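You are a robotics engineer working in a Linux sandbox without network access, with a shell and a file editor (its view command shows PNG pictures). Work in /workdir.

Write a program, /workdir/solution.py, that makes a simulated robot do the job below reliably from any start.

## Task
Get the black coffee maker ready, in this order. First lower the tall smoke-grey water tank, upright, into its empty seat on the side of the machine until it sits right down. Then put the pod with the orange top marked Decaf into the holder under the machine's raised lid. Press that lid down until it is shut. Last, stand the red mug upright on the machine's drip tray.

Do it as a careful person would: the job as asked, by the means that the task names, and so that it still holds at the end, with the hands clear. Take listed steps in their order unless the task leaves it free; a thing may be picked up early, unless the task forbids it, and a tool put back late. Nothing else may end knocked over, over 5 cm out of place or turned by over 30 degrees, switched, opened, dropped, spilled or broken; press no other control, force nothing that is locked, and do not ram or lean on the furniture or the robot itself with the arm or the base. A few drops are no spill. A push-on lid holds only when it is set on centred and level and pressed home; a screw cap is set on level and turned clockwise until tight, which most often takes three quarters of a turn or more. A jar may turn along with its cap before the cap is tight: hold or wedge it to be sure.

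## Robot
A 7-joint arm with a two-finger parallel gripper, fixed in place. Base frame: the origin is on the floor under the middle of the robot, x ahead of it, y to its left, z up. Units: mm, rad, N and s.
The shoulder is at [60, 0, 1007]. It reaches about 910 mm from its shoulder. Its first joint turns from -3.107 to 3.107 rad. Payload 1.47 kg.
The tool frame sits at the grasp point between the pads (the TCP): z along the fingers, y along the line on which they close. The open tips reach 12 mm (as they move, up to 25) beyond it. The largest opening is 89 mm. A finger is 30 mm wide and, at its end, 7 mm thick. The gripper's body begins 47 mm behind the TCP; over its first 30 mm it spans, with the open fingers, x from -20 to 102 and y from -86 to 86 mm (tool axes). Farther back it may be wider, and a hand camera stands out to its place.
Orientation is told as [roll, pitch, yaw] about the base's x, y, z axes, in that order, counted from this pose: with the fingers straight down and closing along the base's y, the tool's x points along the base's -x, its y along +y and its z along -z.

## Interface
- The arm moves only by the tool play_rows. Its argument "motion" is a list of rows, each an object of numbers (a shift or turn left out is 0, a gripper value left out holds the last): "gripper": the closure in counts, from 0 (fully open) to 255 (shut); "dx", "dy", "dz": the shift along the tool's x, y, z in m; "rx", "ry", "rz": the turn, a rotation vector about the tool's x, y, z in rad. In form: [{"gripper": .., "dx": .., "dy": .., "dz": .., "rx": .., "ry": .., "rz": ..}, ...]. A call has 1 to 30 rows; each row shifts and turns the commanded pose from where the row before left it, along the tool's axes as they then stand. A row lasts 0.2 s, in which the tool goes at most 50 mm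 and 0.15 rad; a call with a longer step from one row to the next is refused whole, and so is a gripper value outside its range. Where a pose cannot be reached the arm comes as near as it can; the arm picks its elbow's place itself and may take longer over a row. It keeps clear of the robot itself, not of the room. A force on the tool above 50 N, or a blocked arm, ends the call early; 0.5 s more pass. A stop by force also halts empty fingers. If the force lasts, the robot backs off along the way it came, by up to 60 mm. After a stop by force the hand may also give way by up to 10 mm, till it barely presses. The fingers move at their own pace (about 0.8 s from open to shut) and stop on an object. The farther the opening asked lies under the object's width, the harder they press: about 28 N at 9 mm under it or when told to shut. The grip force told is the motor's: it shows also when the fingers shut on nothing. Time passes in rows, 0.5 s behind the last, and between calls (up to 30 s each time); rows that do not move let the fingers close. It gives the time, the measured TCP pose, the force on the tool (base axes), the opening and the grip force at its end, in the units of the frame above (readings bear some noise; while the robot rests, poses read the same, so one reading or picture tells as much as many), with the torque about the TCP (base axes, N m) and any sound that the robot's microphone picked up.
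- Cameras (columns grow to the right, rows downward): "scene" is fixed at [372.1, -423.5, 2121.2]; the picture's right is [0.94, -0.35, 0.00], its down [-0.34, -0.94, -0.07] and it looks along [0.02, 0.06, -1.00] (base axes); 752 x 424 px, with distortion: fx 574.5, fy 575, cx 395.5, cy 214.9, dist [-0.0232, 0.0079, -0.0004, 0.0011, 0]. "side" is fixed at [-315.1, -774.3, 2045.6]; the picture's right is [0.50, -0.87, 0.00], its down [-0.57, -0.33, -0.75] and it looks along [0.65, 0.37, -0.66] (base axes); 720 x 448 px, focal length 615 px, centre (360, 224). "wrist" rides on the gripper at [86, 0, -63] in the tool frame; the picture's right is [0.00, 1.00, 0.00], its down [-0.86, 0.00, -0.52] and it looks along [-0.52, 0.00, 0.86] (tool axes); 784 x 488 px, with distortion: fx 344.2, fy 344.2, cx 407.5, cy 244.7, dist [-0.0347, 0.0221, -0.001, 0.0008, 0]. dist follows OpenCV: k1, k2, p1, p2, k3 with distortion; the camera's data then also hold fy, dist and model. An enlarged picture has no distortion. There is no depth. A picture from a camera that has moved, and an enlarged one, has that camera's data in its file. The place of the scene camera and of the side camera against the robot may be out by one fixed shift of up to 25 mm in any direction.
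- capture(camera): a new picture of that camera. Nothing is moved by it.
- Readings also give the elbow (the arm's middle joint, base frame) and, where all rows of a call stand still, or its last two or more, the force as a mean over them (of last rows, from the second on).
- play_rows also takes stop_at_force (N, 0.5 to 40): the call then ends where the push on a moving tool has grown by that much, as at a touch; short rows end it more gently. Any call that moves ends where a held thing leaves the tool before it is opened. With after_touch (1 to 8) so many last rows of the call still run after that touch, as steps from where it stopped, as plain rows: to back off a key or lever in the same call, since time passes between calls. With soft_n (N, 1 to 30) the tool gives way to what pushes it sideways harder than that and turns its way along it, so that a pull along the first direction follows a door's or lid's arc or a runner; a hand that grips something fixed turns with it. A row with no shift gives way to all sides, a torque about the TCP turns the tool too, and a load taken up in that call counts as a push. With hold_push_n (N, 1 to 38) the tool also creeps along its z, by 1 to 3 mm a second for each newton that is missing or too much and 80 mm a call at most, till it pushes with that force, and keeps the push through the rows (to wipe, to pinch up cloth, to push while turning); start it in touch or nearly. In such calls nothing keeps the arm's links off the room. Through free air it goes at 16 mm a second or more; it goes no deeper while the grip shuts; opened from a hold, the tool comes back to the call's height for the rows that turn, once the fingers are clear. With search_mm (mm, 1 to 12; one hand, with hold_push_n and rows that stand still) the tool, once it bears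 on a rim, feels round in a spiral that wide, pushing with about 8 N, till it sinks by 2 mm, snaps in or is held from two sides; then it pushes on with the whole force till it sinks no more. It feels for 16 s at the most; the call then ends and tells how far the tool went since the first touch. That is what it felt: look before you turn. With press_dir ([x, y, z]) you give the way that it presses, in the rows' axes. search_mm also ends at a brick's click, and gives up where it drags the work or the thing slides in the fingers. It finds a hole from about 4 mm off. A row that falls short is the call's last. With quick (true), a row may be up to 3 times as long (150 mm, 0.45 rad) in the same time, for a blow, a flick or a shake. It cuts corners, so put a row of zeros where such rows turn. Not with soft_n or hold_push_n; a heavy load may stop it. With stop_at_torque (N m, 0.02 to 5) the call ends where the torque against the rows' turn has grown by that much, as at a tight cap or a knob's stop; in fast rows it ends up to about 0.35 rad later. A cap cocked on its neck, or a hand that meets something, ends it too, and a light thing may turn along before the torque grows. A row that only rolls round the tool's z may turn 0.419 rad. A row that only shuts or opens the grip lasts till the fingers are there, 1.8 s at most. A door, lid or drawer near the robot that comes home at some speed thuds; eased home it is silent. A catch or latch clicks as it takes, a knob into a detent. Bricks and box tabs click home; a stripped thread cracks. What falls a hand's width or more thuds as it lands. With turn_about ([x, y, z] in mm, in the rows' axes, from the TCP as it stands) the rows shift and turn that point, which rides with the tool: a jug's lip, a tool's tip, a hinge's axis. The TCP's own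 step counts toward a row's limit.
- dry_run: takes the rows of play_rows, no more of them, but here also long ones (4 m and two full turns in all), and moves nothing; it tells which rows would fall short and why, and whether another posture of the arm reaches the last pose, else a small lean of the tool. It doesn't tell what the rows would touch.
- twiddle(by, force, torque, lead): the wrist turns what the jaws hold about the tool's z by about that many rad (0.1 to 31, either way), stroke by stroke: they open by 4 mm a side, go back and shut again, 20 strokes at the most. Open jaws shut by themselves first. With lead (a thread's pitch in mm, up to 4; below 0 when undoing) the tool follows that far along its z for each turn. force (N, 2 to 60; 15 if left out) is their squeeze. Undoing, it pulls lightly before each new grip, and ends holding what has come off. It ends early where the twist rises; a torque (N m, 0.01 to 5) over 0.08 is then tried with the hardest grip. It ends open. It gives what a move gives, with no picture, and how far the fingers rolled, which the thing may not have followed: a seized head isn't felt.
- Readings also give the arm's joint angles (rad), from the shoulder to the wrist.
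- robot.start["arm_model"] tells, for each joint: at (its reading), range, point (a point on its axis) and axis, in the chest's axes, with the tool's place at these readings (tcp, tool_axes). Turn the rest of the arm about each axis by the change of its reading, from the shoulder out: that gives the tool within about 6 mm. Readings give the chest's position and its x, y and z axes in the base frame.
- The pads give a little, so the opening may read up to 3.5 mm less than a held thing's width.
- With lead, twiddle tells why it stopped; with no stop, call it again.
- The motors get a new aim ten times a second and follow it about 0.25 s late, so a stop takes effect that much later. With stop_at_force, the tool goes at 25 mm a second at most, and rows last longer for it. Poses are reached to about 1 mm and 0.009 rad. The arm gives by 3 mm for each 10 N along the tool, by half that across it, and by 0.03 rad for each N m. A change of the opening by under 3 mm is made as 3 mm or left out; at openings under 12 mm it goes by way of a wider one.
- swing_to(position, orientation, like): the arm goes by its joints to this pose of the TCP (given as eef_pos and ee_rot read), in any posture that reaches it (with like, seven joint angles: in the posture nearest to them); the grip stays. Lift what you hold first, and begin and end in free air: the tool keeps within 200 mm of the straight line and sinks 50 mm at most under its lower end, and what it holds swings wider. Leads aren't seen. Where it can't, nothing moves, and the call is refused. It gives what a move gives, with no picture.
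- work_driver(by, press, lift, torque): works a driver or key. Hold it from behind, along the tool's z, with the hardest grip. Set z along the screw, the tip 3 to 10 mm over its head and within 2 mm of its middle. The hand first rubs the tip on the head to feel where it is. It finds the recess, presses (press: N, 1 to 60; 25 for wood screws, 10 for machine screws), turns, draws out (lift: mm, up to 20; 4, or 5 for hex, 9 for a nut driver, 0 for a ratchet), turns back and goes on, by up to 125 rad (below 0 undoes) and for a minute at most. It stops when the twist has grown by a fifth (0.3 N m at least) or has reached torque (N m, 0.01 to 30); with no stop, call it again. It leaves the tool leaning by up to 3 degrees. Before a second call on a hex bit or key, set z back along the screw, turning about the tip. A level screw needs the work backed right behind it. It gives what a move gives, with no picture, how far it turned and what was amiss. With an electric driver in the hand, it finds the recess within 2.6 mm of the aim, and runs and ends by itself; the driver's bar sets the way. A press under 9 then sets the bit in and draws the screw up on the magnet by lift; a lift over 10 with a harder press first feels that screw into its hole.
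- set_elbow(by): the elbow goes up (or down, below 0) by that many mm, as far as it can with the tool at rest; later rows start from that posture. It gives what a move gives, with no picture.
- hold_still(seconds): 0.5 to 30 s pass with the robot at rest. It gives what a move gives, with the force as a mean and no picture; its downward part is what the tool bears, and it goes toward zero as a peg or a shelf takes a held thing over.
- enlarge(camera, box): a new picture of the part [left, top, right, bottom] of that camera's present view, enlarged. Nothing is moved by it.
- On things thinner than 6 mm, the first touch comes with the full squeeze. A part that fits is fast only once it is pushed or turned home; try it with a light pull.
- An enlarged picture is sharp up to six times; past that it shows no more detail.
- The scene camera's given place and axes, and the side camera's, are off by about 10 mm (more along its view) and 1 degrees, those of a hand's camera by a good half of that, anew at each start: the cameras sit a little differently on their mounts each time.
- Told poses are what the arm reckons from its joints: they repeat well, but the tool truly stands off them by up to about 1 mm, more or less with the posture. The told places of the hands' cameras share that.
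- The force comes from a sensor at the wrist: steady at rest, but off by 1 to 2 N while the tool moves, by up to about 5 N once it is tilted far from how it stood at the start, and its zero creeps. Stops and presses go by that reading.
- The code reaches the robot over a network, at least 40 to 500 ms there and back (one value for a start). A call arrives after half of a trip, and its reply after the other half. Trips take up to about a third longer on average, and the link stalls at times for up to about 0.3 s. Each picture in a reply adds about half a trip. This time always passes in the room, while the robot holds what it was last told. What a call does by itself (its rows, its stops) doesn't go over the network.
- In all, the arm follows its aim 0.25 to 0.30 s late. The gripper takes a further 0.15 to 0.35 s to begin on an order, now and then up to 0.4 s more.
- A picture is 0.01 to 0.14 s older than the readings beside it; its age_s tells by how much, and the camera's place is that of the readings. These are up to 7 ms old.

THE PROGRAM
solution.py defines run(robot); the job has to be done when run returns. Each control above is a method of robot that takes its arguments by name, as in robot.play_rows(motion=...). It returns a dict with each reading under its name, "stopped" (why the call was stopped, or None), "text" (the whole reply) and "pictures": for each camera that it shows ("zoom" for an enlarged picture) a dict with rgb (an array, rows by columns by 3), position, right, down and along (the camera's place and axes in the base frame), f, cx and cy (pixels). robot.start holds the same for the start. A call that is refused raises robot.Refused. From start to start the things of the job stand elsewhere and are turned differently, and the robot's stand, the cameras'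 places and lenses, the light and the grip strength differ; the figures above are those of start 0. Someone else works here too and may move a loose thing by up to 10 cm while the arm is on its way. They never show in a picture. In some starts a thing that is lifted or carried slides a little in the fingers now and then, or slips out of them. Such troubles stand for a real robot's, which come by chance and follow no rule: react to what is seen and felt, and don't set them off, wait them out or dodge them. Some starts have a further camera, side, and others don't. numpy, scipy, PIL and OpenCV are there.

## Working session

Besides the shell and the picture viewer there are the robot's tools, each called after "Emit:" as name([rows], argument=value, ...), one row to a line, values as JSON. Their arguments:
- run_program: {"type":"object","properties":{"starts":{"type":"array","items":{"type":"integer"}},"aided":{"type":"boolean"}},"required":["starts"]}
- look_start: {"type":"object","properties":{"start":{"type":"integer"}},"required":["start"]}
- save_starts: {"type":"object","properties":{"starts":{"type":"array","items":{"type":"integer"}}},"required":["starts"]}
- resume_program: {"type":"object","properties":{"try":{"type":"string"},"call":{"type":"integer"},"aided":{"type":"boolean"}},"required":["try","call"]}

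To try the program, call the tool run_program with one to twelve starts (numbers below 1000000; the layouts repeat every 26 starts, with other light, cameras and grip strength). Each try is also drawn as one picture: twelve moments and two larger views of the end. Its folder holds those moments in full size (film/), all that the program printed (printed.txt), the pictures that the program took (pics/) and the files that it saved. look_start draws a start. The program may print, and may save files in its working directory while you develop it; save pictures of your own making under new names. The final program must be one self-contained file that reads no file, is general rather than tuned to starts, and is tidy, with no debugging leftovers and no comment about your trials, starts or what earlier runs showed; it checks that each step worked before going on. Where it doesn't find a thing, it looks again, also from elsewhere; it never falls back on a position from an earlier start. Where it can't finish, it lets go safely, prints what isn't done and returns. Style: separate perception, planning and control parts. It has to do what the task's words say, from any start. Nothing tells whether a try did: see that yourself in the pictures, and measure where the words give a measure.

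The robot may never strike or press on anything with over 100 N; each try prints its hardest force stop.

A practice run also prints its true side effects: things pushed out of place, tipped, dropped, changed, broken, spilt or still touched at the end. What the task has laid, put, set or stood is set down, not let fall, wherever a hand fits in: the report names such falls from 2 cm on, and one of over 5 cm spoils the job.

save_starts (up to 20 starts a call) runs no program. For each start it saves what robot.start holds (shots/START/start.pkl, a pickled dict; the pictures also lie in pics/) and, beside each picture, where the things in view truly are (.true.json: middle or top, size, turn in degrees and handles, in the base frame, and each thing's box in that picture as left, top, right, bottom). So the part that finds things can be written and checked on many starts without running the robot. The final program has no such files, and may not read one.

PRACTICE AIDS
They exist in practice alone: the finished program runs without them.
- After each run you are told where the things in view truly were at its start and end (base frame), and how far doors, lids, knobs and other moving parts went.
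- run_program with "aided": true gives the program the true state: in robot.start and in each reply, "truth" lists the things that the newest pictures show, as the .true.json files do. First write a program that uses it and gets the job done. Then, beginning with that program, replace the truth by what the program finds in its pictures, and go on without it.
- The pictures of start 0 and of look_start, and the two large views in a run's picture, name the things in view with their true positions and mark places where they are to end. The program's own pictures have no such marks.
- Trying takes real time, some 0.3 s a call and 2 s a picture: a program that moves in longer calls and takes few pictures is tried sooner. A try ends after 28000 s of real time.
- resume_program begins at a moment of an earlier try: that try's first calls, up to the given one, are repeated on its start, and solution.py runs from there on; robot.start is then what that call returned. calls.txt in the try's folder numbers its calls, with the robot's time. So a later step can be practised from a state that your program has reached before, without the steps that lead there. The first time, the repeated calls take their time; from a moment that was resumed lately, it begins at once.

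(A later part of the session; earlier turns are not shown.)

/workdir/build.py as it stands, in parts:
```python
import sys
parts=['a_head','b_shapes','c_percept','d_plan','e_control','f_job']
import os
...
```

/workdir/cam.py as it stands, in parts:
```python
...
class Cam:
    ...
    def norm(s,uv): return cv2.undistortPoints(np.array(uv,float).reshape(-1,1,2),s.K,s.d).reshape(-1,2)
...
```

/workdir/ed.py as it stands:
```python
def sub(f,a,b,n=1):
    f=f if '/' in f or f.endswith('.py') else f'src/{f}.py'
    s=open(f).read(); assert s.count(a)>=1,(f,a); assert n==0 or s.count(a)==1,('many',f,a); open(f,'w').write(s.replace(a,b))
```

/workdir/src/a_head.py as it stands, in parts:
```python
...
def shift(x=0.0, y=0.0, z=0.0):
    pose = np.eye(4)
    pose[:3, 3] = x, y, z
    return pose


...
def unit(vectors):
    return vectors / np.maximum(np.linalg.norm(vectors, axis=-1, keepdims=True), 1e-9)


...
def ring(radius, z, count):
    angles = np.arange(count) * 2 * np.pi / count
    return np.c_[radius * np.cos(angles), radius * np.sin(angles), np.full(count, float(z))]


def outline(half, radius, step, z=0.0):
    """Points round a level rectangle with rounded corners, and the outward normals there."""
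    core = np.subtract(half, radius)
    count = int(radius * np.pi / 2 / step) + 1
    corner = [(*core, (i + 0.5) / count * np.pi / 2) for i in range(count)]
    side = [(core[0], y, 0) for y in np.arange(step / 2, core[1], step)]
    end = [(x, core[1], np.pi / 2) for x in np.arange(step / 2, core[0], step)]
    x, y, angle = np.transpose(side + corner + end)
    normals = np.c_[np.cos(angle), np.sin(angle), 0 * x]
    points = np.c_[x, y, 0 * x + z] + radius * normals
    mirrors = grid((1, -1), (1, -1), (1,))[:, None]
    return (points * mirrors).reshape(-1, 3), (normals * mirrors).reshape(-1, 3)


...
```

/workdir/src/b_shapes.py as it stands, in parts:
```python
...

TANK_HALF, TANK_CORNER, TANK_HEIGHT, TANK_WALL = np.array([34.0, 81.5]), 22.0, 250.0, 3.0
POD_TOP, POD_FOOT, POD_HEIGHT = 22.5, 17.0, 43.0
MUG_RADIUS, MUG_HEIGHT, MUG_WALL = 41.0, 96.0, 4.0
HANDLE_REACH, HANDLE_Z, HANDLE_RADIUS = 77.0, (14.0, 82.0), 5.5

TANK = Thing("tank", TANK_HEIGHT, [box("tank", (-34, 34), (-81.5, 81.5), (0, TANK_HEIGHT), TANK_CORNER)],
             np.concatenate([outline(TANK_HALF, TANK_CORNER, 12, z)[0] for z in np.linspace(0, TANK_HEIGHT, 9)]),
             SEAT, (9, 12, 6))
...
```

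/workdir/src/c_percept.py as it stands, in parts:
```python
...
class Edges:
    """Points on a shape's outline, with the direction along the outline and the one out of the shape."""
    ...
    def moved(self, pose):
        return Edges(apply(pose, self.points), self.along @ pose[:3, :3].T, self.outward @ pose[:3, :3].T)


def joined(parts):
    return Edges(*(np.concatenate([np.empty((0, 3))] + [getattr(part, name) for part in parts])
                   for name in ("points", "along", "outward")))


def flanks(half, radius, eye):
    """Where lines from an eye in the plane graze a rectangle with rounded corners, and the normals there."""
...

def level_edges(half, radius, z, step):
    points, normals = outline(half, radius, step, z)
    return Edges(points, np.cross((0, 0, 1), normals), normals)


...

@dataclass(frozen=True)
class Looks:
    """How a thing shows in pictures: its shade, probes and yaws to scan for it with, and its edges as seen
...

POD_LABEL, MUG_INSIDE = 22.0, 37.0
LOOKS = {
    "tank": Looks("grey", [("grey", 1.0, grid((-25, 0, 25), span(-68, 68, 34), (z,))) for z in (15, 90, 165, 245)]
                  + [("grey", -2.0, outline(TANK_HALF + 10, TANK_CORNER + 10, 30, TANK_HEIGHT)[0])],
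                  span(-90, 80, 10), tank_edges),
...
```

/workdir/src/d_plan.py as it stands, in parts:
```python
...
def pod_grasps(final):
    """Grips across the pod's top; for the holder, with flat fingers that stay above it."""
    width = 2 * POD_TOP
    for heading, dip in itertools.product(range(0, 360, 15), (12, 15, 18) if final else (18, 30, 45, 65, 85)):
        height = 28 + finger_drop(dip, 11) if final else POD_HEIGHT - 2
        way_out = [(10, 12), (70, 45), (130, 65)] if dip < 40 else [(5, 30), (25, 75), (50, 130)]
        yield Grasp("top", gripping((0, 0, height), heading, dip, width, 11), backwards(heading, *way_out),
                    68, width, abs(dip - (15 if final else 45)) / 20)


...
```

```bash
cd /workdir && python3 - <<'E'
from ed import sub
s=open('src/a_head.py').read()
a=s.index('def outline(');b=s.index('@dataclass(frozen=True)\nclass Solid')
s=s[:a]+'''def oval(half, power, z, count):
    """Points round a level superellipse, and the outward normals there."""
    plan = ring(1, 0, count)[:, :2]
    plan /= np.linalg.norm(plan, power, axis=1, keepdims=True)
    normals = np.sign(plan) * np.abs(plan) ** (power - 1) / half
    return np.c_[plan * half, np.full(count, float(z))], unit(np.c_[normals, np.zeros(count)])


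'''+s[b:]
open('src/a_head.py','w').write(s)
sub('b_shapes','''TANK_HALF, TANK_CORNER, TANK_HEIGHT, TANK_WALL = np.array([34.0, 81.5]), 22.0, 250.0, 3.0
POD_TOP, POD_FOOT, POD_HEIGHT = 22.5, 17.0, 43.0
MUG_RADIUS, MUG_HEIGHT, MUG_WALL = 41.0, 96.0, 4.0''','''TANK_HALF, TANK_INSIDE, TANK_POWER = np.array([34.0, 81.6]), np.array([31.0, 74.5]), 4.6
TANK_HEIGHT, TANK_WALL = 249.5, 3.0
POD_TOP, POD_FOOT, POD_HEIGHT, POD_GRIP = 23.5, 17.0, 43.7, 45.0
MUG_RADIUS, MUG_INSIDE, MUG_HEIGHT = 41.0, 37.0, 95.8''')
sub('b_shapes','''(0, TANK_HEIGHT), TANK_CORNER)],
             np.concatenate([outline(TANK_HALF, TANK_CORNER, 12, z)[0] for z in np.linspace(0, TANK_HEIGHT, 9)]),''','''(0, TANK_HEIGHT), 22)],
             np.concatenate([oval(TANK_HALF, TANK_POWER, z, 40)[0] for z in np.linspace(0, TANK_HEIGHT, 9)]),''')
sub('d_plan','    width = 2 * POD_TOP\n','    width = POD_GRIP\n')
s=open('src/c_percept.py').read()
a=s.index('def level_edges(');b=s.index('@dataclass(frozen=True)\nclass Looks')
s=s[:a]+'''def level_edges(half, power, z, step, inner=False):
    points, normals = oval(half, power, z, int(np.pi * np.sum(half) / step) + 8)
    return Edges(points, np.cross((0, 0, 1), normals), -normals if inner else normals)


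def tank_edges(eye, step):
    """Both sides of the tank's rim, the near side of its foot, and its two flanks."""
    rim, foot = (level_edges(TANK_HALF, TANK_POWER, z, step) for z in (TANK_HEIGHT, 0))
    near = ((eye - rim.points) * rim.outward).sum(1) > 0
    grazed = foot[near != np.roll(near, 1)]
    grazed.along = np.cross(grazed.outward, grazed.along)
    sides = [grazed.moved(shift(z=z)) for z in np.arange(10, TANK_HEIGHT - 10, 2 * step)]
    inside = level_edges(TANK_INSIDE, TANK_POWER, TANK_HEIGHT, 2 * step, inner=True)
    return joined([rim[~near], rim[near][::2], inside, foot[near][::2], *sides])


def pod_edges(eye, step):
    return level_edges((POD_TOP, POD_TOP), 2, POD_HEIGHT, step)


def mug_edges(eye, step):
    """Where the red rim meets the white inside."""
    return level_edges((MUG_INSIDE, MUG_INSIDE), 2, MUG_HEIGHT, step, inner=True)


'''+s[b:]
s=s.replace('POD_LABEL, MUG_INSIDE = 22.0, 37.0\n','').replace('outline(TANK_HALF + 10, TANK_CORNER + 10, 30, TANK_HEIGHT)[0]','oval(TANK_HALF + 10, TANK_POWER, TANK_HEIGHT, 20)[0]')
open('src/c_percept.py','w').write(s)
E
export OMP_NUM_THREADS=1; (python3 p3.py pod check_place,set_down,look_at 3;python3 p3.py mug look_at 3) > /tmp/a.txt & python3 p3.py tank check_place,set_down 3; python3 p3.py tank look_at 3.5; wait; cat /tmp/a.txt
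```

```text
022_start32 9 check_place [ 1.92 11.82  0.12  0.31 84.   33.76]
93 median [  0.08   0.11   0.     0.74 188.    87.95] mad [ 0.39  0.44  0.2   0.07 54.   80.79] share pct [0.48 0.66 0.74]
024_start43 1 look_at [ -0.38  -0.29   0.77   0.4   81.   250.06]
024_start43 3 look_at [ -0.44   7.08   0.82   0.41  99.   185.5 ]
024_start59 1 look_at [ -0.13  -0.18   0.53   0.39  69.   308.51]
024_start59 2 look_at [ -0.34   2.01   1.1    0.28  52.   295.69]
024_start59 4 look_at [ -0.96   2.08  -0.24   0.39  84.   252.28]
024_start63 2 look_at [ -0.77  -0.56   0.23   0.37  64.   296.08]
60 median [ -0.37   0.61   0.1    0.52 102.5  253.17] mad [ 0.85  1.02  0.44  0.08 21.   75.72] share pct [0.37 0.41 0.52]
022_start26 2 look_at [  5.09   0.84   0.     0.     0.   384.35]
022_start49 42 set_down [ -4.81  -7.29  -0.     0.     0.   185.08]
024_start44 1 look_at [ -0.05 -13.33   0.     0.     0.   518.24]
024_start44 2 look_at [ -2.42   1.45   0.     0.     0.   353.28]
024_start44 4 look_at [  3.94   0.98   0.     0.     0.   402.4 ]
024_start55 2 look_at [ -8.61  -0.45   0.     0.     0.   390.39]
024_start55 4 look_at [  3.68  -5.61   0.     0.     0.   323.49]
024_start59 20 check_place [ 0.06 -3.5   0.    0.31 36.   28.3 ]
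024_start62 3 look_at [ -0.92   2.89  -0.     0.97  31.   404.88]
140 median [  0.23   0.08   0.     1.    58.   159.08] mad [  0.9    0.62   0.     0.    39.   215.93] share pct [0.   0.92 1.  ]
021_start30 2 look_at [  1.15   2.47   0.     0.     0.   447.68]
021_start30 4 look_at [  6.84  -1.7    0.     0.     0.   484.17]
022_start28 3 look_at [  0.35   0.54   0.     0.39  16.   509.98]
022_start32 2 look_at [  9.1    3.56  -0.     0.     0.   322.95]
024_start43 2 look_at [  6.99  -2.37   0.     0.     0.   373.87]
024_start53 2 look_at [  5.96   4.54   0.     0.     0.   346.67]
024_start53 3 look_at [ -3.21   2.91   0.     0.57  23.   546.36]
024_start57 2 look_at [  0.51  -0.42   0.     0.     0.   419.09]
024_start59 2 look_at [ -1.26  -7.05   0.     0.     0.   301.74]
024_start60 2 look_at [ -2.78  -8.28  -0.     0.     0.   330.65]
024_start60 3 look_at [ -2.93  -0.91  -0.     0.76  31.   525.62]
024_start62 2 look_at [ -9.12   8.2   -0.     0.     0.   359.85]
024_start62 3 look_at [ -2.03   2.43  -0.     0.74  29.   570.78]
024_start63 2 look_at [  3.4   -3.09   0.     0.     0.   351.06]
60 median [ -0.15   0.72   0.     0.65  24.5  451.36] mad [  1.09   0.74   0.     0.17  11.25 101.25] share pct [0.   0.   0.65]
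```

```bash
cd /workdir && wc -l src/*.py && cat build.py && cat src/a_head.py src/b_shapes.py
```

```text
  163 src/a_head.py
  154 src/b_shapes.py
  438 src/c_percept.py
  627 src/d_plan.py
   98 src/e_control.py
  293 src/f_job.py
 1773 total
import sys
parts=['a_head','b_shapes','c_percept','d_plan','e_control','f_job']
import os
def build(extra=(),skip=(),out='solution.py'):
    s=''.join(open(f'/workdir/src/{p}.py').read() for p in parts if p not in skip and os.path.exists(f'/workdir/src/{p}.py'))
    for e in extra: s+='\n\n'+open(e).read()
    if out: open('/workdir/'+out,'w').write(s)
    return s
if __name__=='__main__': build(sys.argv[1:])
"""Gets the pod coffee maker ready: tank into its seat, pod into the holder, lid shut, mug on the tray.

Lengths are in mm and angles in degrees, except for joint angles. Poses are 4 x 4 matrices. All is
reckoned in the machine's frame: the origin is on the floor under the pod holder, x runs to the right
as one faces the machine, y to its back and z up. The frame is found anew in the pictures of each run.

Parts: geometry, shapes, perception, planning, control, and the job itself.
"""
import itertools
from collections import Counter
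from dataclasses import dataclass, field, replace

import cv2
import numpy as np
from scipy.spatial.transform import Rotation


class Failed(Exception):
    """A step could not be done."""


# ======================================================================================================
# Geometry
# ======================================================================================================

def shift(x=0.0, y=0.0, z=0.0):
    pose = np.eye(4)
    pose[:3, 3] = x, y, z
    return pose


def turn(axis, degrees):
    c, s = np.cos(np.radians(degrees)), np.sin(np.radians(degrees))
    i, j = {"x": (1, 2), "y": (2, 0), "z": (0, 1)}[axis]
    pose = np.eye(4)
    pose[i, i], pose[i, j], pose[j, i], pose[j, j] = c, -s, s, c
    return pose


def stand(x, y, z, yaw=0.0):
    """The pose of an upright thing."""
    return shift(x, y, z) @ turn("z", yaw)


def aim(heading, dip, roll=0.0):
    """The tool pointing along a heading, dipped under the level; at roll 0 its camera is on top."""
    return turn("z", heading) @ turn("y", dip + 90) @ turn("z", 180 + roll)


def twist(vector):
    """The pose for a turn (rotation vector, rad) followed by a shift."""
    pose = shift(*vector[3:])
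    pose[:3, :3] = cv2.Rodrigues(np.array(vector[:3], float))[0]
    return pose


def inverse(pose):
    return np.linalg.inv(pose)


def apply(pose, points):
    return np.asarray(points, float) @ pose[:3, :3].T + pose[:3, 3]


def unit(vectors):
    return vectors / np.maximum(np.linalg.norm(vectors, axis=-1, keepdims=True), 1e-9)


def wrap(degrees, period=360.0):
    return (degrees + period / 2) % period - period / 2


def heading_of(vector):
    return float(np.degrees(np.arctan2(vector[1], vector[0])))


def yaw_of(pose):
    return heading_of(pose[:, 0])


def dip_of(vector):
    return float(np.degrees(np.arctan2(-vector[2], np.hypot(vector[0], vector[1]))))


def tilt_of(pose):
    return float(np.degrees(np.arccos(np.clip(pose[2, 2], -1, 1))))


def gap(a, b):
    """The distance and the angle between two poses."""
    cosine = (np.trace(a[:3, :3].T @ b[:3, :3]) - 1) / 2
    return np.linalg.norm(b[:3, 3] - a[:3, 3]), np.degrees(np.arccos(np.clip(cosine, -1, 1)))


def interpolate(waypoints, step=20.0, angle=6.0):
    """Poses along straight lines through the waypoints, the first and the last included."""
    poses = [np.array(waypoints[:1])]
    for a, b in zip(waypoints, waypoints[1:]):
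        distance, degrees = gap(a, b)
        count = int(np.ceil(max(distance / step, degrees / angle, 1e-6)))
        shares = np.arange(1, count + 1)[:, None] / count
        rotation = Rotation.from_matrix(a[:3, :3].T @ b[:3, :3]).as_rotvec()
        part = np.tile(np.eye(4), (count, 1, 1))
        part[:, :3, :3] = a[:3, :3] @ Rotation.from_rotvec(shares * rotation).as_matrix()
        part[:, :3, 3] = a[:3, 3] + shares * (b[:3, 3] - a[:3, 3])
        poses.append(part)
    return np.concatenate(poses)


def grid(*axes):
    return np.array(list(itertools.product(*axes)), float)


def ring(radius, z, count):
    angles = np.arange(count) * 2 * np.pi / count
    return np.c_[radius * np.cos(angles), radius * np.sin(angles), np.full(count, float(z))]


def oval(half, power, z, count):
    """Points round a level superellipse, and the outward normals there."""
    plan = ring(1, 0, count)[:, :2]
    plan /= np.linalg.norm(plan, power, axis=1, keepdims=True)
    normals = np.sign(plan) * np.abs(plan) ** (power - 1) / half
    return np.c_[plan * half, np.full(count, float(z))], unit(np.c_[normals, np.zeros(count)])


@dataclass(frozen=True)
class Solid:
    """A box whose upright edges are rounded; fully rounded it is a cylinder."""
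    name: str
    pose: np.ndarray
    half: np.ndarray
    radius: float = 0.0

    def moved(self, pose):
        return replace(self, pose=pose @ self.pose)

    def grown(self, margin):
        return replace(self, half=self.half + margin, radius=self.radius + margin)

    def distance(self, points):
        local = np.abs((points - self.pose[:3, 3]) @ self.pose[:3, :3]) - self.half
        x, y, z = local[..., 0] + self.radius, local[..., 1] + self.radius, local[..., 2]
        plan = np.hypot(np.maximum(x, 0), np.maximum(y, 0)) + np.minimum(np.maximum(x, y), 0) - self.radius
        return np.hypot(np.maximum(plan, 0), np.maximum(z, 0)) + np.minimum(np.maximum(plan, z), 0)

    def hides(self, eye, points, inset=0.0):
        """Tells for each point whether the box, shrunk by the inset, lies between it and the eye."""
        local = inverse(self.pose)
        start = apply(local, eye)
        way = apply(local, points) - start
        way[np.abs(way) < 1e-9] = 1e-9
        half = np.maximum(self.half - inset, 0.01)
        a, b = (-half - start) / way, (half - start) / way
        enter, leave = np.minimum(a, b).max(-1), np.maximum(a, b).min(-1)
        return (enter < leave) & (enter < 1) & (leave > 0)


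def box(name, x, y, z, radius=0.0):
    bounds = np.array([x, y, z], float)
    return Solid(name, shift(*bounds.mean(1)), (bounds[:, 1] - bounds[:, 0]) / 2, radius)


# ======================================================================================================
# Shapes: the machine and what stands round it, the things of the job, and the robot
# ======================================================================================================

COUNTER_Z = 915.0
COUNTER_X, COUNTER_Y = (-160.0, 765.0), (-193.0, 470.0)
TRAY_Z = 935.0
SEAT = stand(-118, 157, 935)
SEAT_LIP_Z = 950.5
HOLDER_FLOOR_Z, HOLDER_TOP_Z = 1130.0, 1155.5
LID_HINGE = shift(0, 51, 1193)
LID_RAISED, LID_WIDEST = 60.0, 75.0

MACHINE = [
    box("tray", (-74, 74), (-64, 66), (COUNTER_Z, 935.5), 8.5),
    box("seat", (-159, 76), (66, 244.5), (COUNTER_Z, 935), 6),
    box("seat", (-158.5, -155), (66, 244.5), (930, SEAT_LIP_Z), 1.5),
    box("seat", (-158.5, -78), (66, 70), (930, SEAT_LIP_Z), 1.5),
    box("body", (-80, 80), (64, 245), (935, 1210.5), 21),
    box("buttons", (-55, 55), (125, 215), (1210, 1216)),
    box("head", (-73.5, 73.5), (-54, 66), (1092, HOLDER_FLOOR_Z), 7),
    box("head", (-74.5, 74.5), (-55.5, 54), (HOLDER_FLOOR_Z, HOLDER_TOP_Z), 3),
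]
LID = [
    box("lid", (-74, 74), (-106.5, 6), (-12, 11.5), 11),
    box("lid", (-75, -68), (-111, 4.5), (-35.5, -10), 2),
    box("lid", (68, 75), (-111, 4.5), (-35.5, -10), 2),
    box("lid", (-75, 75), (-111, -103), (-35.5, -10), 2),
    box("lid", (-48, 48), (-127.5, -104), (-9, 3), 5),
]
KITCHEN = [
    box("counter", COUNTER_X, COUNTER_Y, (0, COUNTER_Z)),
    box("stove", (765, 1500), (-270, 470), (0, 940)),
    box("desk", (-1500, -160), (30, 470), (0, 800)),
    box("candle", (-700, -470), (30, 200), (800, 950)),
    box("bottles", (-1500, -270), (160, 470), (800, 1130)),
    box("cabinet", (-220, 1500), (172, 470), (1322, 2300)),
    box("cabinet", (-1500, -215), (172, 470), (1198, 2300)),
    box("knob", (165, 225), (135, 175), (1420, 1480)),
    box("radio", (30, 415), (210, 470), (1235, 1322)),
    box("carton", (165, 300), (78, 245), (COUNTER_Z, 1100)),
    box("carton", (112, 180), (78, 245), (1080, 1160)),
    box("clip", (375, 445), (20, 130), (COUNTER_Z, 940)),
    box("dish", (505, 610), (10, 200), (COUNTER_Z, 1010)),
    box("crockery", (75, 765), (200, 470), (COUNTER_Z, 1160)),
]
ROBOT_STAND = [
    box("column", (-3, 123), (-63, 63), (740, 1060), 63),
    box("platform", (-165, 170), (-135, 220), (0, 745)),
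    box("mast", (-142, -68), (133, 207), (740, 1500), 37),
    box("mast", (-190, 70), (70, 290), (1480, 1620)),
]


def lid_pose(angle):
    return LID_HINGE @ turn("x", -angle)


def lid_solids(angle):
    return [part.moved(lid_pose(angle)) for part in LID]


@dataclass(frozen=True)
class Thing:
    """A loose thing. Its origin is the middle of its foot; skin holds points on its outside, and home is
    where it is to end, give or take the leeway."""
    name: str
    height: float
    solids: list
    skin: np.ndarray
    home: np.ndarray
    leeway: tuple

    def is_home(self, pose):
        return bool((np.abs(pose[:3, 3] - self.home[:3, 3]) < self.leeway).all() and tilt_of(pose) < 15)

    def at(self, pose):
        return [part.moved(pose) for part in self.solids]


TANK_HALF, TANK_INSIDE, TANK_POWER = np.array([34.0, 81.6]), np.array([31.0, 74.5]), 4.6
TANK_HEIGHT, TANK_WALL = 249.5, 3.0
POD_TOP, POD_FOOT, POD_HEIGHT, POD_GRIP = 23.5, 17.0, 43.7, 45.0
MUG_RADIUS, MUG_INSIDE, MUG_HEIGHT = 41.0, 37.0, 95.8
HANDLE_REACH, HANDLE_Z, HANDLE_RADIUS = 77.0, (14.0, 82.0), 5.5

TANK = Thing("tank", TANK_HEIGHT, [box("tank", (-34, 34), (-81.5, 81.5), (0, TANK_HEIGHT), 22)],
             np.concatenate([oval(TANK_HALF, TANK_POWER, z, 40)[0] for z in np.linspace(0, TANK_HEIGHT, 9)]),
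             SEAT, (9, 12, 6))
POD = Thing("pod", POD_HEIGHT, [box("pod", (-POD_TOP, POD_TOP), (-POD_TOP, POD_TOP), (0, POD_HEIGHT), POD_TOP)],
            np.r_[ring(POD_FOOT, 0, 8), ring(POD_TOP, POD_HEIGHT, 12)],
            stand(0, 0, HOLDER_FLOOR_Z), (11, 11, 8))
MUG = Thing("mug", MUG_HEIGHT,
            [box("mug", (-MUG_RADIUS, MUG_RADIUS), (-MUG_RADIUS, MUG_RADIUS), (0, MUG_HEIGHT), MUG_RADIUS),
             box("handle", (MUG_RADIUS, HANDLE_REACH), (-HANDLE_RADIUS, HANDLE_RADIUS), HANDLE_Z)],
            np.r_[ring(MUG_RADIUS, 0, 16), ring(MUG_RADIUS, MUG_HEIGHT, 16),
                  grid((60, HANDLE_REACH), (-HANDLE_RADIUS, HANDLE_RADIUS), HANDLE_Z)],
            stand(0, 0, TRAY_Z), (17, 17, 8))

FULL_OPENING = 89.0
PAD_HALF_WIDTH = 16.0
CAMERA_MOUNT = shift(86, 0, -63) @ turn("y", -31.2)


def link_angle(opening):
    return np.arccos((opening / 2 - 9) / 55)


def tip_reach(opening):
    """How far the fingertips stand out beyond the tool's origin."""
    return 12 + 55 * (np.sin(link_angle(opening)) - np.sin(link_angle(FULL_OPENING)))


def finger_solids(opening):
    """Each finger's pad, its blade and the thicker part behind, in the tool's frame."""
    y, tip = opening / 2, tip_reach(opening)
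    parts = [box("pad", (-15.6, 15.6), (y, y + 2), (tip - 38, tip), 1),
             box("blade", (-15.2, 15.2), (y + 1.5, y + 7.9), (tip - 40, tip - 0.6), 1),
             box("root", (-17, 17), (y + 2, y + 35), (tip - 70, tip - 14))]
    return parts + [part.moved(turn("z", 180)) for part in parts]


def balls(points, radius):
    return np.c_[points, np.full(len(points), float(radius))]


def finger_balls(opening):
    """The two fingers as balls (x, y, z, radius) in the tool's frame."""
    y, tip = opening / 2, tip_reach(opening)
    finger = balls(np.r_[grid((-PAD_HALF_WIDTH, 0, PAD_HALF_WIDTH), (y, y + 7), (tip, tip - 13, tip - 26, tip - 40)),
                         grid((-9, 9), (y + 13,), (tip - 8, tip - 30))], 0)
    return np.r_[finger, finger * (1, -1, 1, 1)]


def palm_balls(opening):
    """The rest of the hand: finger links, body, plug and camera."""
    y, tip = opening / 2, tip_reach(opening)
    knuckle = link_angle(opening) - np.radians(26)
    links = balls(np.r_[grid((-8, 8), (y + 11,), (tip - 46,)),
                        [(0, y + 26, tip - 61), (0, 35 + 46 * np.cos(knuckle), -91 + 46 * np.sin(knuckle))]], 9)
    rim = np.array([(1, 0), (1, 0.45), (0.85, 0.85), (0, 1), (-0.85, 0.85), (-1, 0.45), (-1, 0)])
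    body = np.concatenate([np.c_[rim * (x, wide), np.full(len(rim), z)] for x, wide, z in
                           [(21, 46, -47), (25, 53, -65), (29, 53, -90), (33, 52, -115), (38, 48, -145)]])
    plug = grid((-57,), (16,), (-82, -102, -122))
    camera = np.array([(x, 13, z) for x, z in [(96, -66), (104, -77), (111, -88), (89, -101), (76, -80), (86, -73)]])
    half = np.r_[links, balls(np.r_[body, plug, camera], 0)]
    middle = balls([(0, 0, -47), (45, 0, -117), (60, 0, -107), (75, 0, -98)], 0) + (0, 0, 0, 1) * np.c_[[0, 7, 7, 7]]
    return np.r_[half, half[half[:, 1] > 0] * (1, -1, 1, 1), middle]


def hand_balls(opening):
    return np.r_[finger_balls(opening), palm_balls(opening)]
```

```bash
cd /workdir && cat src/c_percept.py
```

```text
# ======================================================================================================
# Perception
# ======================================================================================================

COUNTER_COLOUR = np.float32([200, 182, 145])


def ramp(values, zero, one):
    return np.clip((values - zero) / (one - zero), 0, 1)


def hue_saturation_value(rgb):
    hue, saturation, value = cv2.split(cv2.cvtColor(rgb, cv2.COLOR_RGB2HSV))
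    return wrap(hue), saturation, value


def balanced(rgb):
    """The picture with the colour cast and brightness taken out that show on the counter."""
    hue, saturation, value = hue_saturation_value(cv2.blur(rgb, (5, 5)))
    beige = (hue > 28) & (hue < 75) & (saturation > 0.12) & (saturation < 0.42) & (value > 110) & (value < 245)
    if beige.mean() < 0.03:
        return rgb
    lit = beige & (value > np.median(value[beige]))
    return rgb * np.clip(COUNTER_COLOUR / np.median(rgb[lit], axis=0), 0.8, 1.3)


def shades(rgb):
    """For each pixel, how much it looks like each kind of surface, from 0 to 1."""
    rgb = cv2.GaussianBlur(rgb, (0, 0), 0.7)
    (red, green, blue), (hue, saturation, value) = cv2.split(rgb), hue_saturation_value(rgb)
    chroma = saturation * value
    return {
        "black": ramp(value, 95, 60) * ramp(chroma, 45, 28),
        "beige": ramp(value, 80, 120) * ramp(saturation, 0.5, 0.4) * ramp(saturation, 0.1, 0.18),
        "grey": ramp(value, 28, 45) * ramp(value, 165, 135) * ramp(chroma, 34, 20),
        "orange": ramp(np.abs(hue - 19), 10, 6) * ramp(saturation, 0.5, 0.7) * ramp(value, 60, 90),
        "red": ramp(red - green - 1.7 * np.abs(green - blue), 0, 35),
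    }


class Camera:
    """What is known of a camera: the robot's base as it sees it, and how it sits against its told place
    (a small turn in rad and a shift, in its own axes), which may be off by about the spread."""

    def __init__(self, degrees, across, along):
        self.base = np.eye(4)
        self.error = np.zeros(6)
        self.spread = np.r_[np.radians([degrees] * 3), across, across, along]


class View:
    """A picture without distortion. For the hand's camera, the tool's pose in the robot's frame goes with it."""

    def __init__(self, picture, camera, tool=None, opening=None):
        self.matrix = np.array([[picture["f"], 0, picture["cx"] - 0.5],
                                [0, picture.get("fy", picture["f"]), picture["cy"] - 0.5], [0, 0, 1]])
        lens = np.array(picture.get("dist", np.zeros(5)), float)
        self.rgb = balanced(cv2.undistort(np.float32(picture["rgb"]), self.matrix, lens))
        self.shades = shades(self.rgb)
        self.told = shift(*picture["position"])
        axes = np.transpose([picture["right"], picture["down"], picture["along"]])
        self.told[:3, :3] = Rotation.from_matrix(axes).as_matrix()
        self.camera, self.tool, self.opening = camera, tool, opening

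    @property
    def pose(self):
        return self.camera.base @ self.told @ twist(self.camera.error)

    @property
    def eye(self):
        return self.pose[:3, 3]

    @property
    def fingers(self):
        if self.tool is None:
            return []
        return [part.grown(1).moved(self.camera.base @ self.tool) for part in finger_solids(self.opening)]

    def project(self, points):
        """The pixels for points in the camera's frame; those behind it land outside the picture."""
        pixels = points @ self.matrix.T
        return np.where(pixels[..., 2:] > 30, pixels[..., :2] / np.maximum(pixels[..., 2:], 30), -1e4)

    def shows(self, pixels, border=4):
        return ((pixels > border) & (pixels < np.subtract(self.rgb.shape[1::-1], border + 1))).all(-1)

    def evidence(self, shade, points):
        """From 1 where points of the machine's frame show this shade to -1 where they don't; 0 out of view."""
        pixels = self.project(apply(inverse(self.pose), points))
        return (2 * sampled(self.shades[shade], pixels) - 1) * self.shows(pixels)


def sampled(image, pixels):
    return cv2.remap(image, np.float32(pixels), None, cv2.INTER_LINEAR, borderMode=cv2.BORDER_REPLICATE)


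@dataclass
class Edges:
    """Points on a shape's outline, with the direction along the outline and the one out of the shape."""
    points: np.ndarray
    along: np.ndarray
    outward: np.ndarray

    def __getitem__(self, chosen):
        return Edges(self.points[chosen], self.along[chosen], self.outward[chosen])

    def moved(self, pose):
        return Edges(apply(pose, self.points), self.along @ pose[:3, :3].T, self.outward @ pose[:3, :3].T)


def joined(parts):
    return Edges(*(np.concatenate([np.empty((0, 3))] + [getattr(part, name) for part in parts])
                   for name in ("points", "along", "outward")))


def flanks(half, radius, eye):
    """Where lines from an eye in the plane graze a rectangle with rounded corners, and the normals there."""
    corners = grid((1, -1), (1, -1)) * np.subtract(half, radius)
    if np.hypot(*np.maximum(np.abs(eye) - corners[0], 0)) < radius + 1:
        return
    ways = (corners - eye) @ (1, 1j)
    for side in (1, -1):
        grazing = ways * np.exp(side * 1j * np.arcsin(radius / np.abs(ways)))
        best = np.argmax(side * np.angle(grazing / -(eye @ (1, 1j))))
        normal = side * 1j * grazing[best] / abs(grazing[best])
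        yield corners[best] + radius * np.array([normal.real, normal.imag]), (normal.real, normal.imag)


def straight_edges(solid, eye, axis, trim, step):
    """The parts of a rounded box's outline that run along one of its axes."""
    across = [(axis + 1) % 3, (axis + 2) % 3]
    length = solid.half[axis] - trim
    spots = np.linspace(-length, length, int(2 * length / step) + 1) if length > step / 2 else np.zeros(1)
    parts = []
    for point, normal in flanks(solid.half[across], solid.radius, apply(inverse(solid.pose), eye)[across]):
        part = Edges(*np.zeros((3, len(spots), 3)))
        part.points[:, axis], part.points[:, across] = spots, point
        part.along[:, axis], part.outward[:, across] = 1, normal
        parts.append(part)
    return joined(parts).moved(solid.pose)


def hidden(solids, eye, points, beyond=1.0):
    """Tells for each point whether a solid covers it or, looking that many times as far, lies behind it."""
    points = eye + (points - eye) * beyond
    return np.any([np.zeros(points.shape[:-1], bool)] + [solid.hides(eye, points) for solid in solids], axis=0)


def silhouette(solids, others, eye, step):
    """The part of their outline that rounded boxes show against anything but each other and the others."""
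    parts = []
    for solid in solids:
        edges = joined([straight_edges(solid, eye, axis, solid.radius + 1.5, step) for axis in range(3)])
        rest = [other for other in solids + others if other is not solid]
        parts.append(edges[~hidden(rest, eye, edges.points + 0.4 * step * edges.outward, beyond=3)])
    return joined(parts)


@dataclass
class Outline:
    """Edges that a view should show, with this shade on their inner side. For any values of the unknowns,
    frame gives the pose of the edges' frame in the camera's."""
    view: View
    edges: Edges
    shade: str
    frame: callable

    def pixels(self, values, aside=0.0):
        return self.view.project(apply(self.frame(values), self.edges.points + aside))

    def probe(self, values, spread, offsets):
        """For each point in the picture: the strength of an edge at each offset (pixels) across the outline,
        and how far the point goes that way for each unknown's spread."""
        pixels = self.pixels(values)
        along = unit(self.pixels(values, self.edges.along) - pixels)
        across = along[:, ::-1] * (1, -1)
        across *= np.sign(((self.pixels(values, self.edges.outward) - pixels) * across).sum(1, keepdims=True))
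        slopes = np.transpose([((self.pixels(values + 0.01 * step) - pixels) * across).sum(1) / 0.01
                               for step in np.diag(spread)])
        seen = self.view.shows(pixels)
        if not seen.any():
            return np.empty((0, len(offsets))), slopes[seen]
        spots = (pixels[:, None] + offsets[:, None] * across[:, None])[seen]

        def strip(image, out):
            return np.mean([sampled(image, spots + (out * across + side * along)[seen, None]) for side in (-1, 1)], 0)

        step = np.linalg.norm(strip(self.view.rgb, 1) - strip(self.view.rgb, -1), axis=2)
        peak = (step >= np.roll(step, 1, 1)) & (step > np.roll(step, -1, 1)) & self.view.shows(spots)
        shade = self.view.shades[self.shade]
        return peak * ramp(step, 8, 40) * strip(shade, -2) * (1 - 0.7 * strip(shade, 2.5)), slopes[seen]


def probed(outlines, values, spread, reach):
    """Offsets up to the reach (pixels), and what Outline.probe gives for all the outlines together."""
    offsets = span(-reach, reach, 0.5)
    probes = [part.probe(values, spread, offsets) for part in outlines(values) if len(part.edges.points)]
    return offsets, *map(np.concatenate, zip((np.empty((0, len(offsets))), np.empty((0, len(values)))), *probes))


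def seek(outlines, values, spread, reach):
    """Tries many values of the unknowns, scattered by about the spread, for those at which the most of the
    outlines lies on edges. outlines(values) gives the outlines."""
    offsets, strengths, slopes = probed(outlines, values, spread, reach)
    if not len(slopes):
        return values
    rng, moves = np.random.default_rng(0), np.zeros((1, len(values)))
    for scale in (1, 0.3, 0.1):
        blur = max(scale * reach / 14, 0.8)
        table = np.minimum(strengths @ np.exp(-0.5 * ((offsets - offsets[:, None]) / blur) ** 2), 1)
        table[:, [0, -1]] = 0
        moves = np.r_[moves, moves[rng.integers(len(moves), size=2500)] + rng.normal(0, scale, (2500, len(values)))]
        columns = np.clip(2 * (moves @ slopes.T + reach) + 0.5, 0, len(offsets) - 1).astype(int)
        scores = table[np.arange(len(table)), columns].mean(1) - 0.004 * (moves ** 2).sum(1)
        moves = moves[np.argsort(-scores)[:12]]
    return values + moves[0] * spread


def fit(outlines, values, likely, spread, reaches):
    """The nearby values of the unknowns at which the outlines lie best on edges, the share of their points that
    then do, and the number of these. The unknowns are off the likely values by about the spread. Edges are
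    sought in rounds, each with its reach (pixels)."""
    for reach in reaches:
        offsets, strengths, slopes = probed(outlines, values, spread, reach)
        move, drift = np.zeros(len(values)), (values - likely) / spread.clip(1e-6)
        for blur in np.geomspace(reach / 2, 0.8, 10):
            pulls = strengths * np.exp(-0.5 * ((offsets - (slopes @ move)[:, None]) / blur) ** 2)
            found = pulls.sum(1)
            weights = found / (found + 0.2) / (1 + blur) ** 2
            targets = pulls @ offsets / np.maximum(found, 1e-9)
            move = np.linalg.solve(slopes.T * weights @ slopes + np.eye(len(move)), slopes.T * weights @ targets - drift)
        values = values + move * spread
    count = int((found > 0.15).sum())
    return values, count / max(len(found), 1), count


def scan(evidence, probes, xs, ys, yaws):
    """The upright pose on a grid at which the probes agree best with the pictures, and how well (at most 1).
    A probe is (shade, weight, points on one level); evidence(shade, points) tells what the pictures show."""
    step = xs[1] - xs[0]
    pad = int(max(np.hypot(*points[:, :2].T).max() for _, _, points in probes) / step) + 2
    x, y = np.meshgrid(*(axis[0] + step * np.arange(-pad, len(axis) + pad) for axis in (xs, ys)), indexing="ij")
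    scores = np.zeros((len(yaws), len(xs), len(ys)), np.float32)
    for shade, weight, points in probes:
        layer = np.float32(evidence(shade, np.dstack([x, y, np.full(x.shape, points[0, 2])])) * weight / len(points))
        for score, yaw in zip(scores, yaws):
            for i, j in np.round(apply(turn("z", yaw), points)[:, :2] / step).astype(int) + pad:
                score += layer[i:i + len(xs), j:j + len(ys)]
    k, i, j = np.unravel_index(scores.argmax(), scores.shape)
    return stand(xs[i], ys[j], 0, yaws[k]), scores.max() / sum(abs(weight) for _, weight, _ in probes)


def span(low, high, step):
    return np.arange(low, high + step / 2, step, dtype=float)


MACHINE_PROBES = [
    ("black", 1.0, grid(span(-66, 66, 33), span(-56, 56, 28), (925,))),
    ("black", 0.5, grid(span(-150, 60, 42), span(75, 235, 40), (925,))),
    ("black", 1.0, grid(span(-66, 66, 33), span(-48, 48, 32), (1145,))),
    ("black", 1.0, grid(span(-66, 66, 33), span(80, 230, 30), (1195,))),
    ("beige", 1.0, np.r_[grid((90, 115), span(-100, 50, 25), (COUNTER_Z,)),
                         grid(span(-60, 60, 20), (-80, -105), (COUNTER_Z,))]),
    ("beige", 1.0, grid(span(-50, 450, 50), (-180, -140), (COUNTER_Z,))),
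    ("beige", -1.0, np.r_[grid(span(-150, 450, 50), (-225,), (COUNTER_Z,)),
                          grid((-180,), span(-180, 180, 40), (COUNTER_Z,))]),
]


def machine_outlines(view, others, values):
    """The outlines of the machine and of its lid. The unknowns are the camera's error, a shift and turn of
    the robot's base, and the lid's angle."""
    def frame(values):
        return inverse(stand(values[6], values[7], 0, values[8]) @ view.camera.base @ view.told @ twist(values[:6]))

    eye, lid = inverse(frame(values))[:3, 3], lid_solids(values[9])
    step = np.linalg.norm(eye - LID_HINGE[:3, 3]) / 80
    body, cover = (edges[~hidden(others + view.fingers, eye, edges.points)]
                   for edges in (silhouette(MACHINE, lid, eye, step), silhouette(lid, MACHINE, eye, step)))
    return [Outline(view, body, "black", frame),
            Outline(view, cover.moved(inverse(lid_pose(values[9]))), "black",
                    lambda values: frame(values) @ lid_pose(values[9]))]


def finger_outlines(view, values):
    """The outline of the fingertips. The first six unknowns are the camera's error."""
    def frame(values):
        return inverse(view.told @ twist(values[:6])) @ view.tool

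    parts = finger_solids(view.opening)
    edges = silhouette(without(parts, "root"), [], inverse(frame(values))[:3, 3], 1.0)
    x, _, z = edges.points.T
    return [Outline(view, edges[z > np.where(x > 0, -3, -20)], "black", frame)]


def level_edges(half, power, z, step, inner=False):
    points, normals = oval(half, power, z, int(np.pi * np.sum(half) / step) + 8)
    return Edges(points, np.cross((0, 0, 1), normals), -normals if inner else normals)


def tank_edges(eye, step):
    """Both sides of the tank's rim, the near side of its foot, and its two flanks."""
    rim, foot = (level_edges(TANK_HALF, TANK_POWER, z, step) for z in (TANK_HEIGHT, 0))
    near = ((eye - rim.points) * rim.outward).sum(1) > 0
    grazed = foot[near != np.roll(near, 1)]
    grazed.along = np.cross(grazed.outward, grazed.along)
    sides = [grazed.moved(shift(z=z)) for z in np.arange(10, TANK_HEIGHT - 10, 2 * step)]
    inside = level_edges(TANK_INSIDE, TANK_POWER, TANK_HEIGHT, 2 * step, inner=True)
    return joined([rim[~near], rim[near][::2], inside, foot[near][::2], *sides])


def pod_edges(eye, step):
    return level_edges((POD_TOP, POD_TOP), 2, POD_HEIGHT, step)


def mug_edges(eye, step):
    """Where the red rim meets the white inside."""
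    return level_edges((MUG_INSIDE, MUG_INSIDE), 2, MUG_HEIGHT, step, inner=True)


@dataclass(frozen=True)
class Looks:
    """How a thing shows in pictures: its shade, probes and yaws to scan for it with, and its edges as seen
    from an eye."""
    shade: str
    probes: list
    yaws: np.ndarray
    edges: callable


LOOKS = {
    "tank": Looks("grey", [("grey", 1.0, grid((-25, 0, 25), span(-68, 68, 34), (z,))) for z in (15, 90, 165, 245)]
                  + [("grey", -2.0, oval(TANK_HALF + 10, TANK_POWER, TANK_HEIGHT, 20)[0])],
                  span(-90, 80, 10), tank_edges),
    "pod": Looks("orange", [("orange", 1.0, np.r_[ring(9, POD_HEIGHT, 8), ring(16, POD_HEIGHT, 14)]),
                            ("orange", -1.0, ring(29, POD_HEIGHT, 20))], np.zeros(1), pod_edges),
    "mug": Looks("red", [("red", 1.0, ring(MUG_RADIUS - 1.5, MUG_HEIGHT, 40)), ("red", -1.0, ring(29, MUG_HEIGHT, 20))],
                 np.zeros(1), mug_edges),
}


def thing_outlines(thing, pose, views, others, values):
    """A thing's outlines in these views. The unknowns are its turn and shift off a pose, about its top."""
    looks, outlines = LOOKS[thing.name], []
    for view in views:
        def frame(values, camera=inverse(view.pose)):
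            return camera @ nudged(thing, pose, values)

        eye = inverse(frame(values))[:3, 3]
        edges = looks.edges(eye, 4 * np.linalg.norm(eye - (0, 0, thing.height)) / view.matrix[0, 0])
        covered = hidden(others + view.fingers, view.eye, apply(nudged(thing, pose, values), edges.points))
        outlines.append(Outline(view, edges[~covered], looks.shade, frame))
    return outlines


def nudged(thing, pose, values):
    return pose @ shift(z=thing.height) @ twist(values) @ shift(z=-thing.height)


def fit_thing(thing, guess, views, others, degrees, mm):
    """A thing's pose, off the guess by about these turns and shifts in its own axes; the share of its outline
    that is then seen, and the number of points on that."""
    def outlines(values):
        return thing_outlines(thing, guess, views, others, values)

    spread = np.r_[np.radians(degrees), mm]
    top = apply(guess, (0, 0, thing.height))
    reach = np.ceil(2.5 * max(mm) * max(view.matrix[0, 0] / np.linalg.norm(view.eye - top) for view in views))
    values = seek(outlines, np.zeros(6), spread, np.clip(reach, 8, 60))
    values = seek(outlines, values, spread / 4, np.clip(reach // 4, 4, 15))
    values, share, count = fit(outlines, values, 0, spread, (4, 3))
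    return nudged(thing, guess, values), share, count


class Sight:
    """Takes the pictures, and keeps what they show of the machine and the things in the world."""

    def __init__(self, robot, hand, world):
        self.robot, self.hand, self.world = robot, hand, world
        self.cameras = {"wrist": Camera(0.4, 3, 8), "scene": Camera(1, 15, 25), "side": Camera(1, 15, 25)}
        self.surveyed, self.brightest = [], 0

    def picture(self, camera):
        return self.robot.capture(camera=camera)["pictures"][camera]

    def wrist(self):
        self.newest = self.picture("wrist")
        return self.hand_view(self.newest)

    def hand_view(self, picture):
        return View(picture, self.cameras["wrist"], inverse(self.hand.base) @ self.hand.tool, self.hand.width)

    # The machine

    def machine_roughly(self):
        """The robot's base in the machine's frame, as a fixed camera sees it."""
        for name in ("scene", "side", "scene"):
            if name not in self.robot.start["pictures"]:
                continue
            view = View(self.picture(name), self.cameras[name])
            pose, score = scan(view.evidence, MACHINE_PROBES, span(-900, 900, 10), span(-900, 900, 10), span(0, 355, 5))
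            if score > 0.5:
                view.camera.base = inverse(pose)
                self.register([view], (12, 12, 3, 0), 20)
                self.cameras["wrist"].base = view.camera.base
                return view.camera.base
        raise Failed("the coffee maker is nowhere to be seen")

    def machine_closely(self, view):
        """The robot's base as all of the hand's pictures so far show it, or None. The fingers, which stay dark in
        all of these, tell how the camera sits."""
        camera = view.camera
        self.surveyed.append(view)
        self.brightest = np.maximum(self.brightest, self.newest["rgb"])
        fingers = self.hand_view(dict(self.newest, rgb=self.brightest))
        camera.error = np.zeros(6)
        for spread, reach in [(camera.spread * (0, 0, 0, 1.3, 1.3, 1.3), 45), (camera.spread / 3, 12)]:
            camera.error = seek(lambda values: finger_outlines(fingers, values), camera.error, spread, reach)
        share = self.register(self.surveyed, (25, 25, 2.5, 5), 60, fingers)
        self.dbg = share
        return camera.base if share > 0.5 else None

    def register(self, views, doubt, reach, fingers=None):
        """Fits a camera's place and the lid's angle to the machine's outline, and gives the share of it that is seen.
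        The doubt is that of the base's shift and turn and of the lid."""
        camera, things = views[0].camera, self.world.things()

        def outlines(values):
            return [part for view in views for part in machine_outlines(view, things, values)]

        values = likely = np.r_[camera.error, 0, 0, 0, self.world.lid]
        values = seek(outlines, values, np.r_[np.zeros(6), doubt], reach)
        values = seek(outlines, values, np.r_[np.zeros(6), doubt] / 4, reach / 4)
        values, share, _ = fit(lambda values: outlines(values) + (finger_outlines(fingers, values) if fingers else []),
                               values, np.r_[np.zeros(9), likely[9]], np.r_[camera.spread, 30, 30, 3, doubt[3]], (6, 3))
        camera.error, self.world.lid = values[:6], values[9]
        camera.base = stand(values[6], values[7], 0, values[8]) @ camera.base
        return share
```

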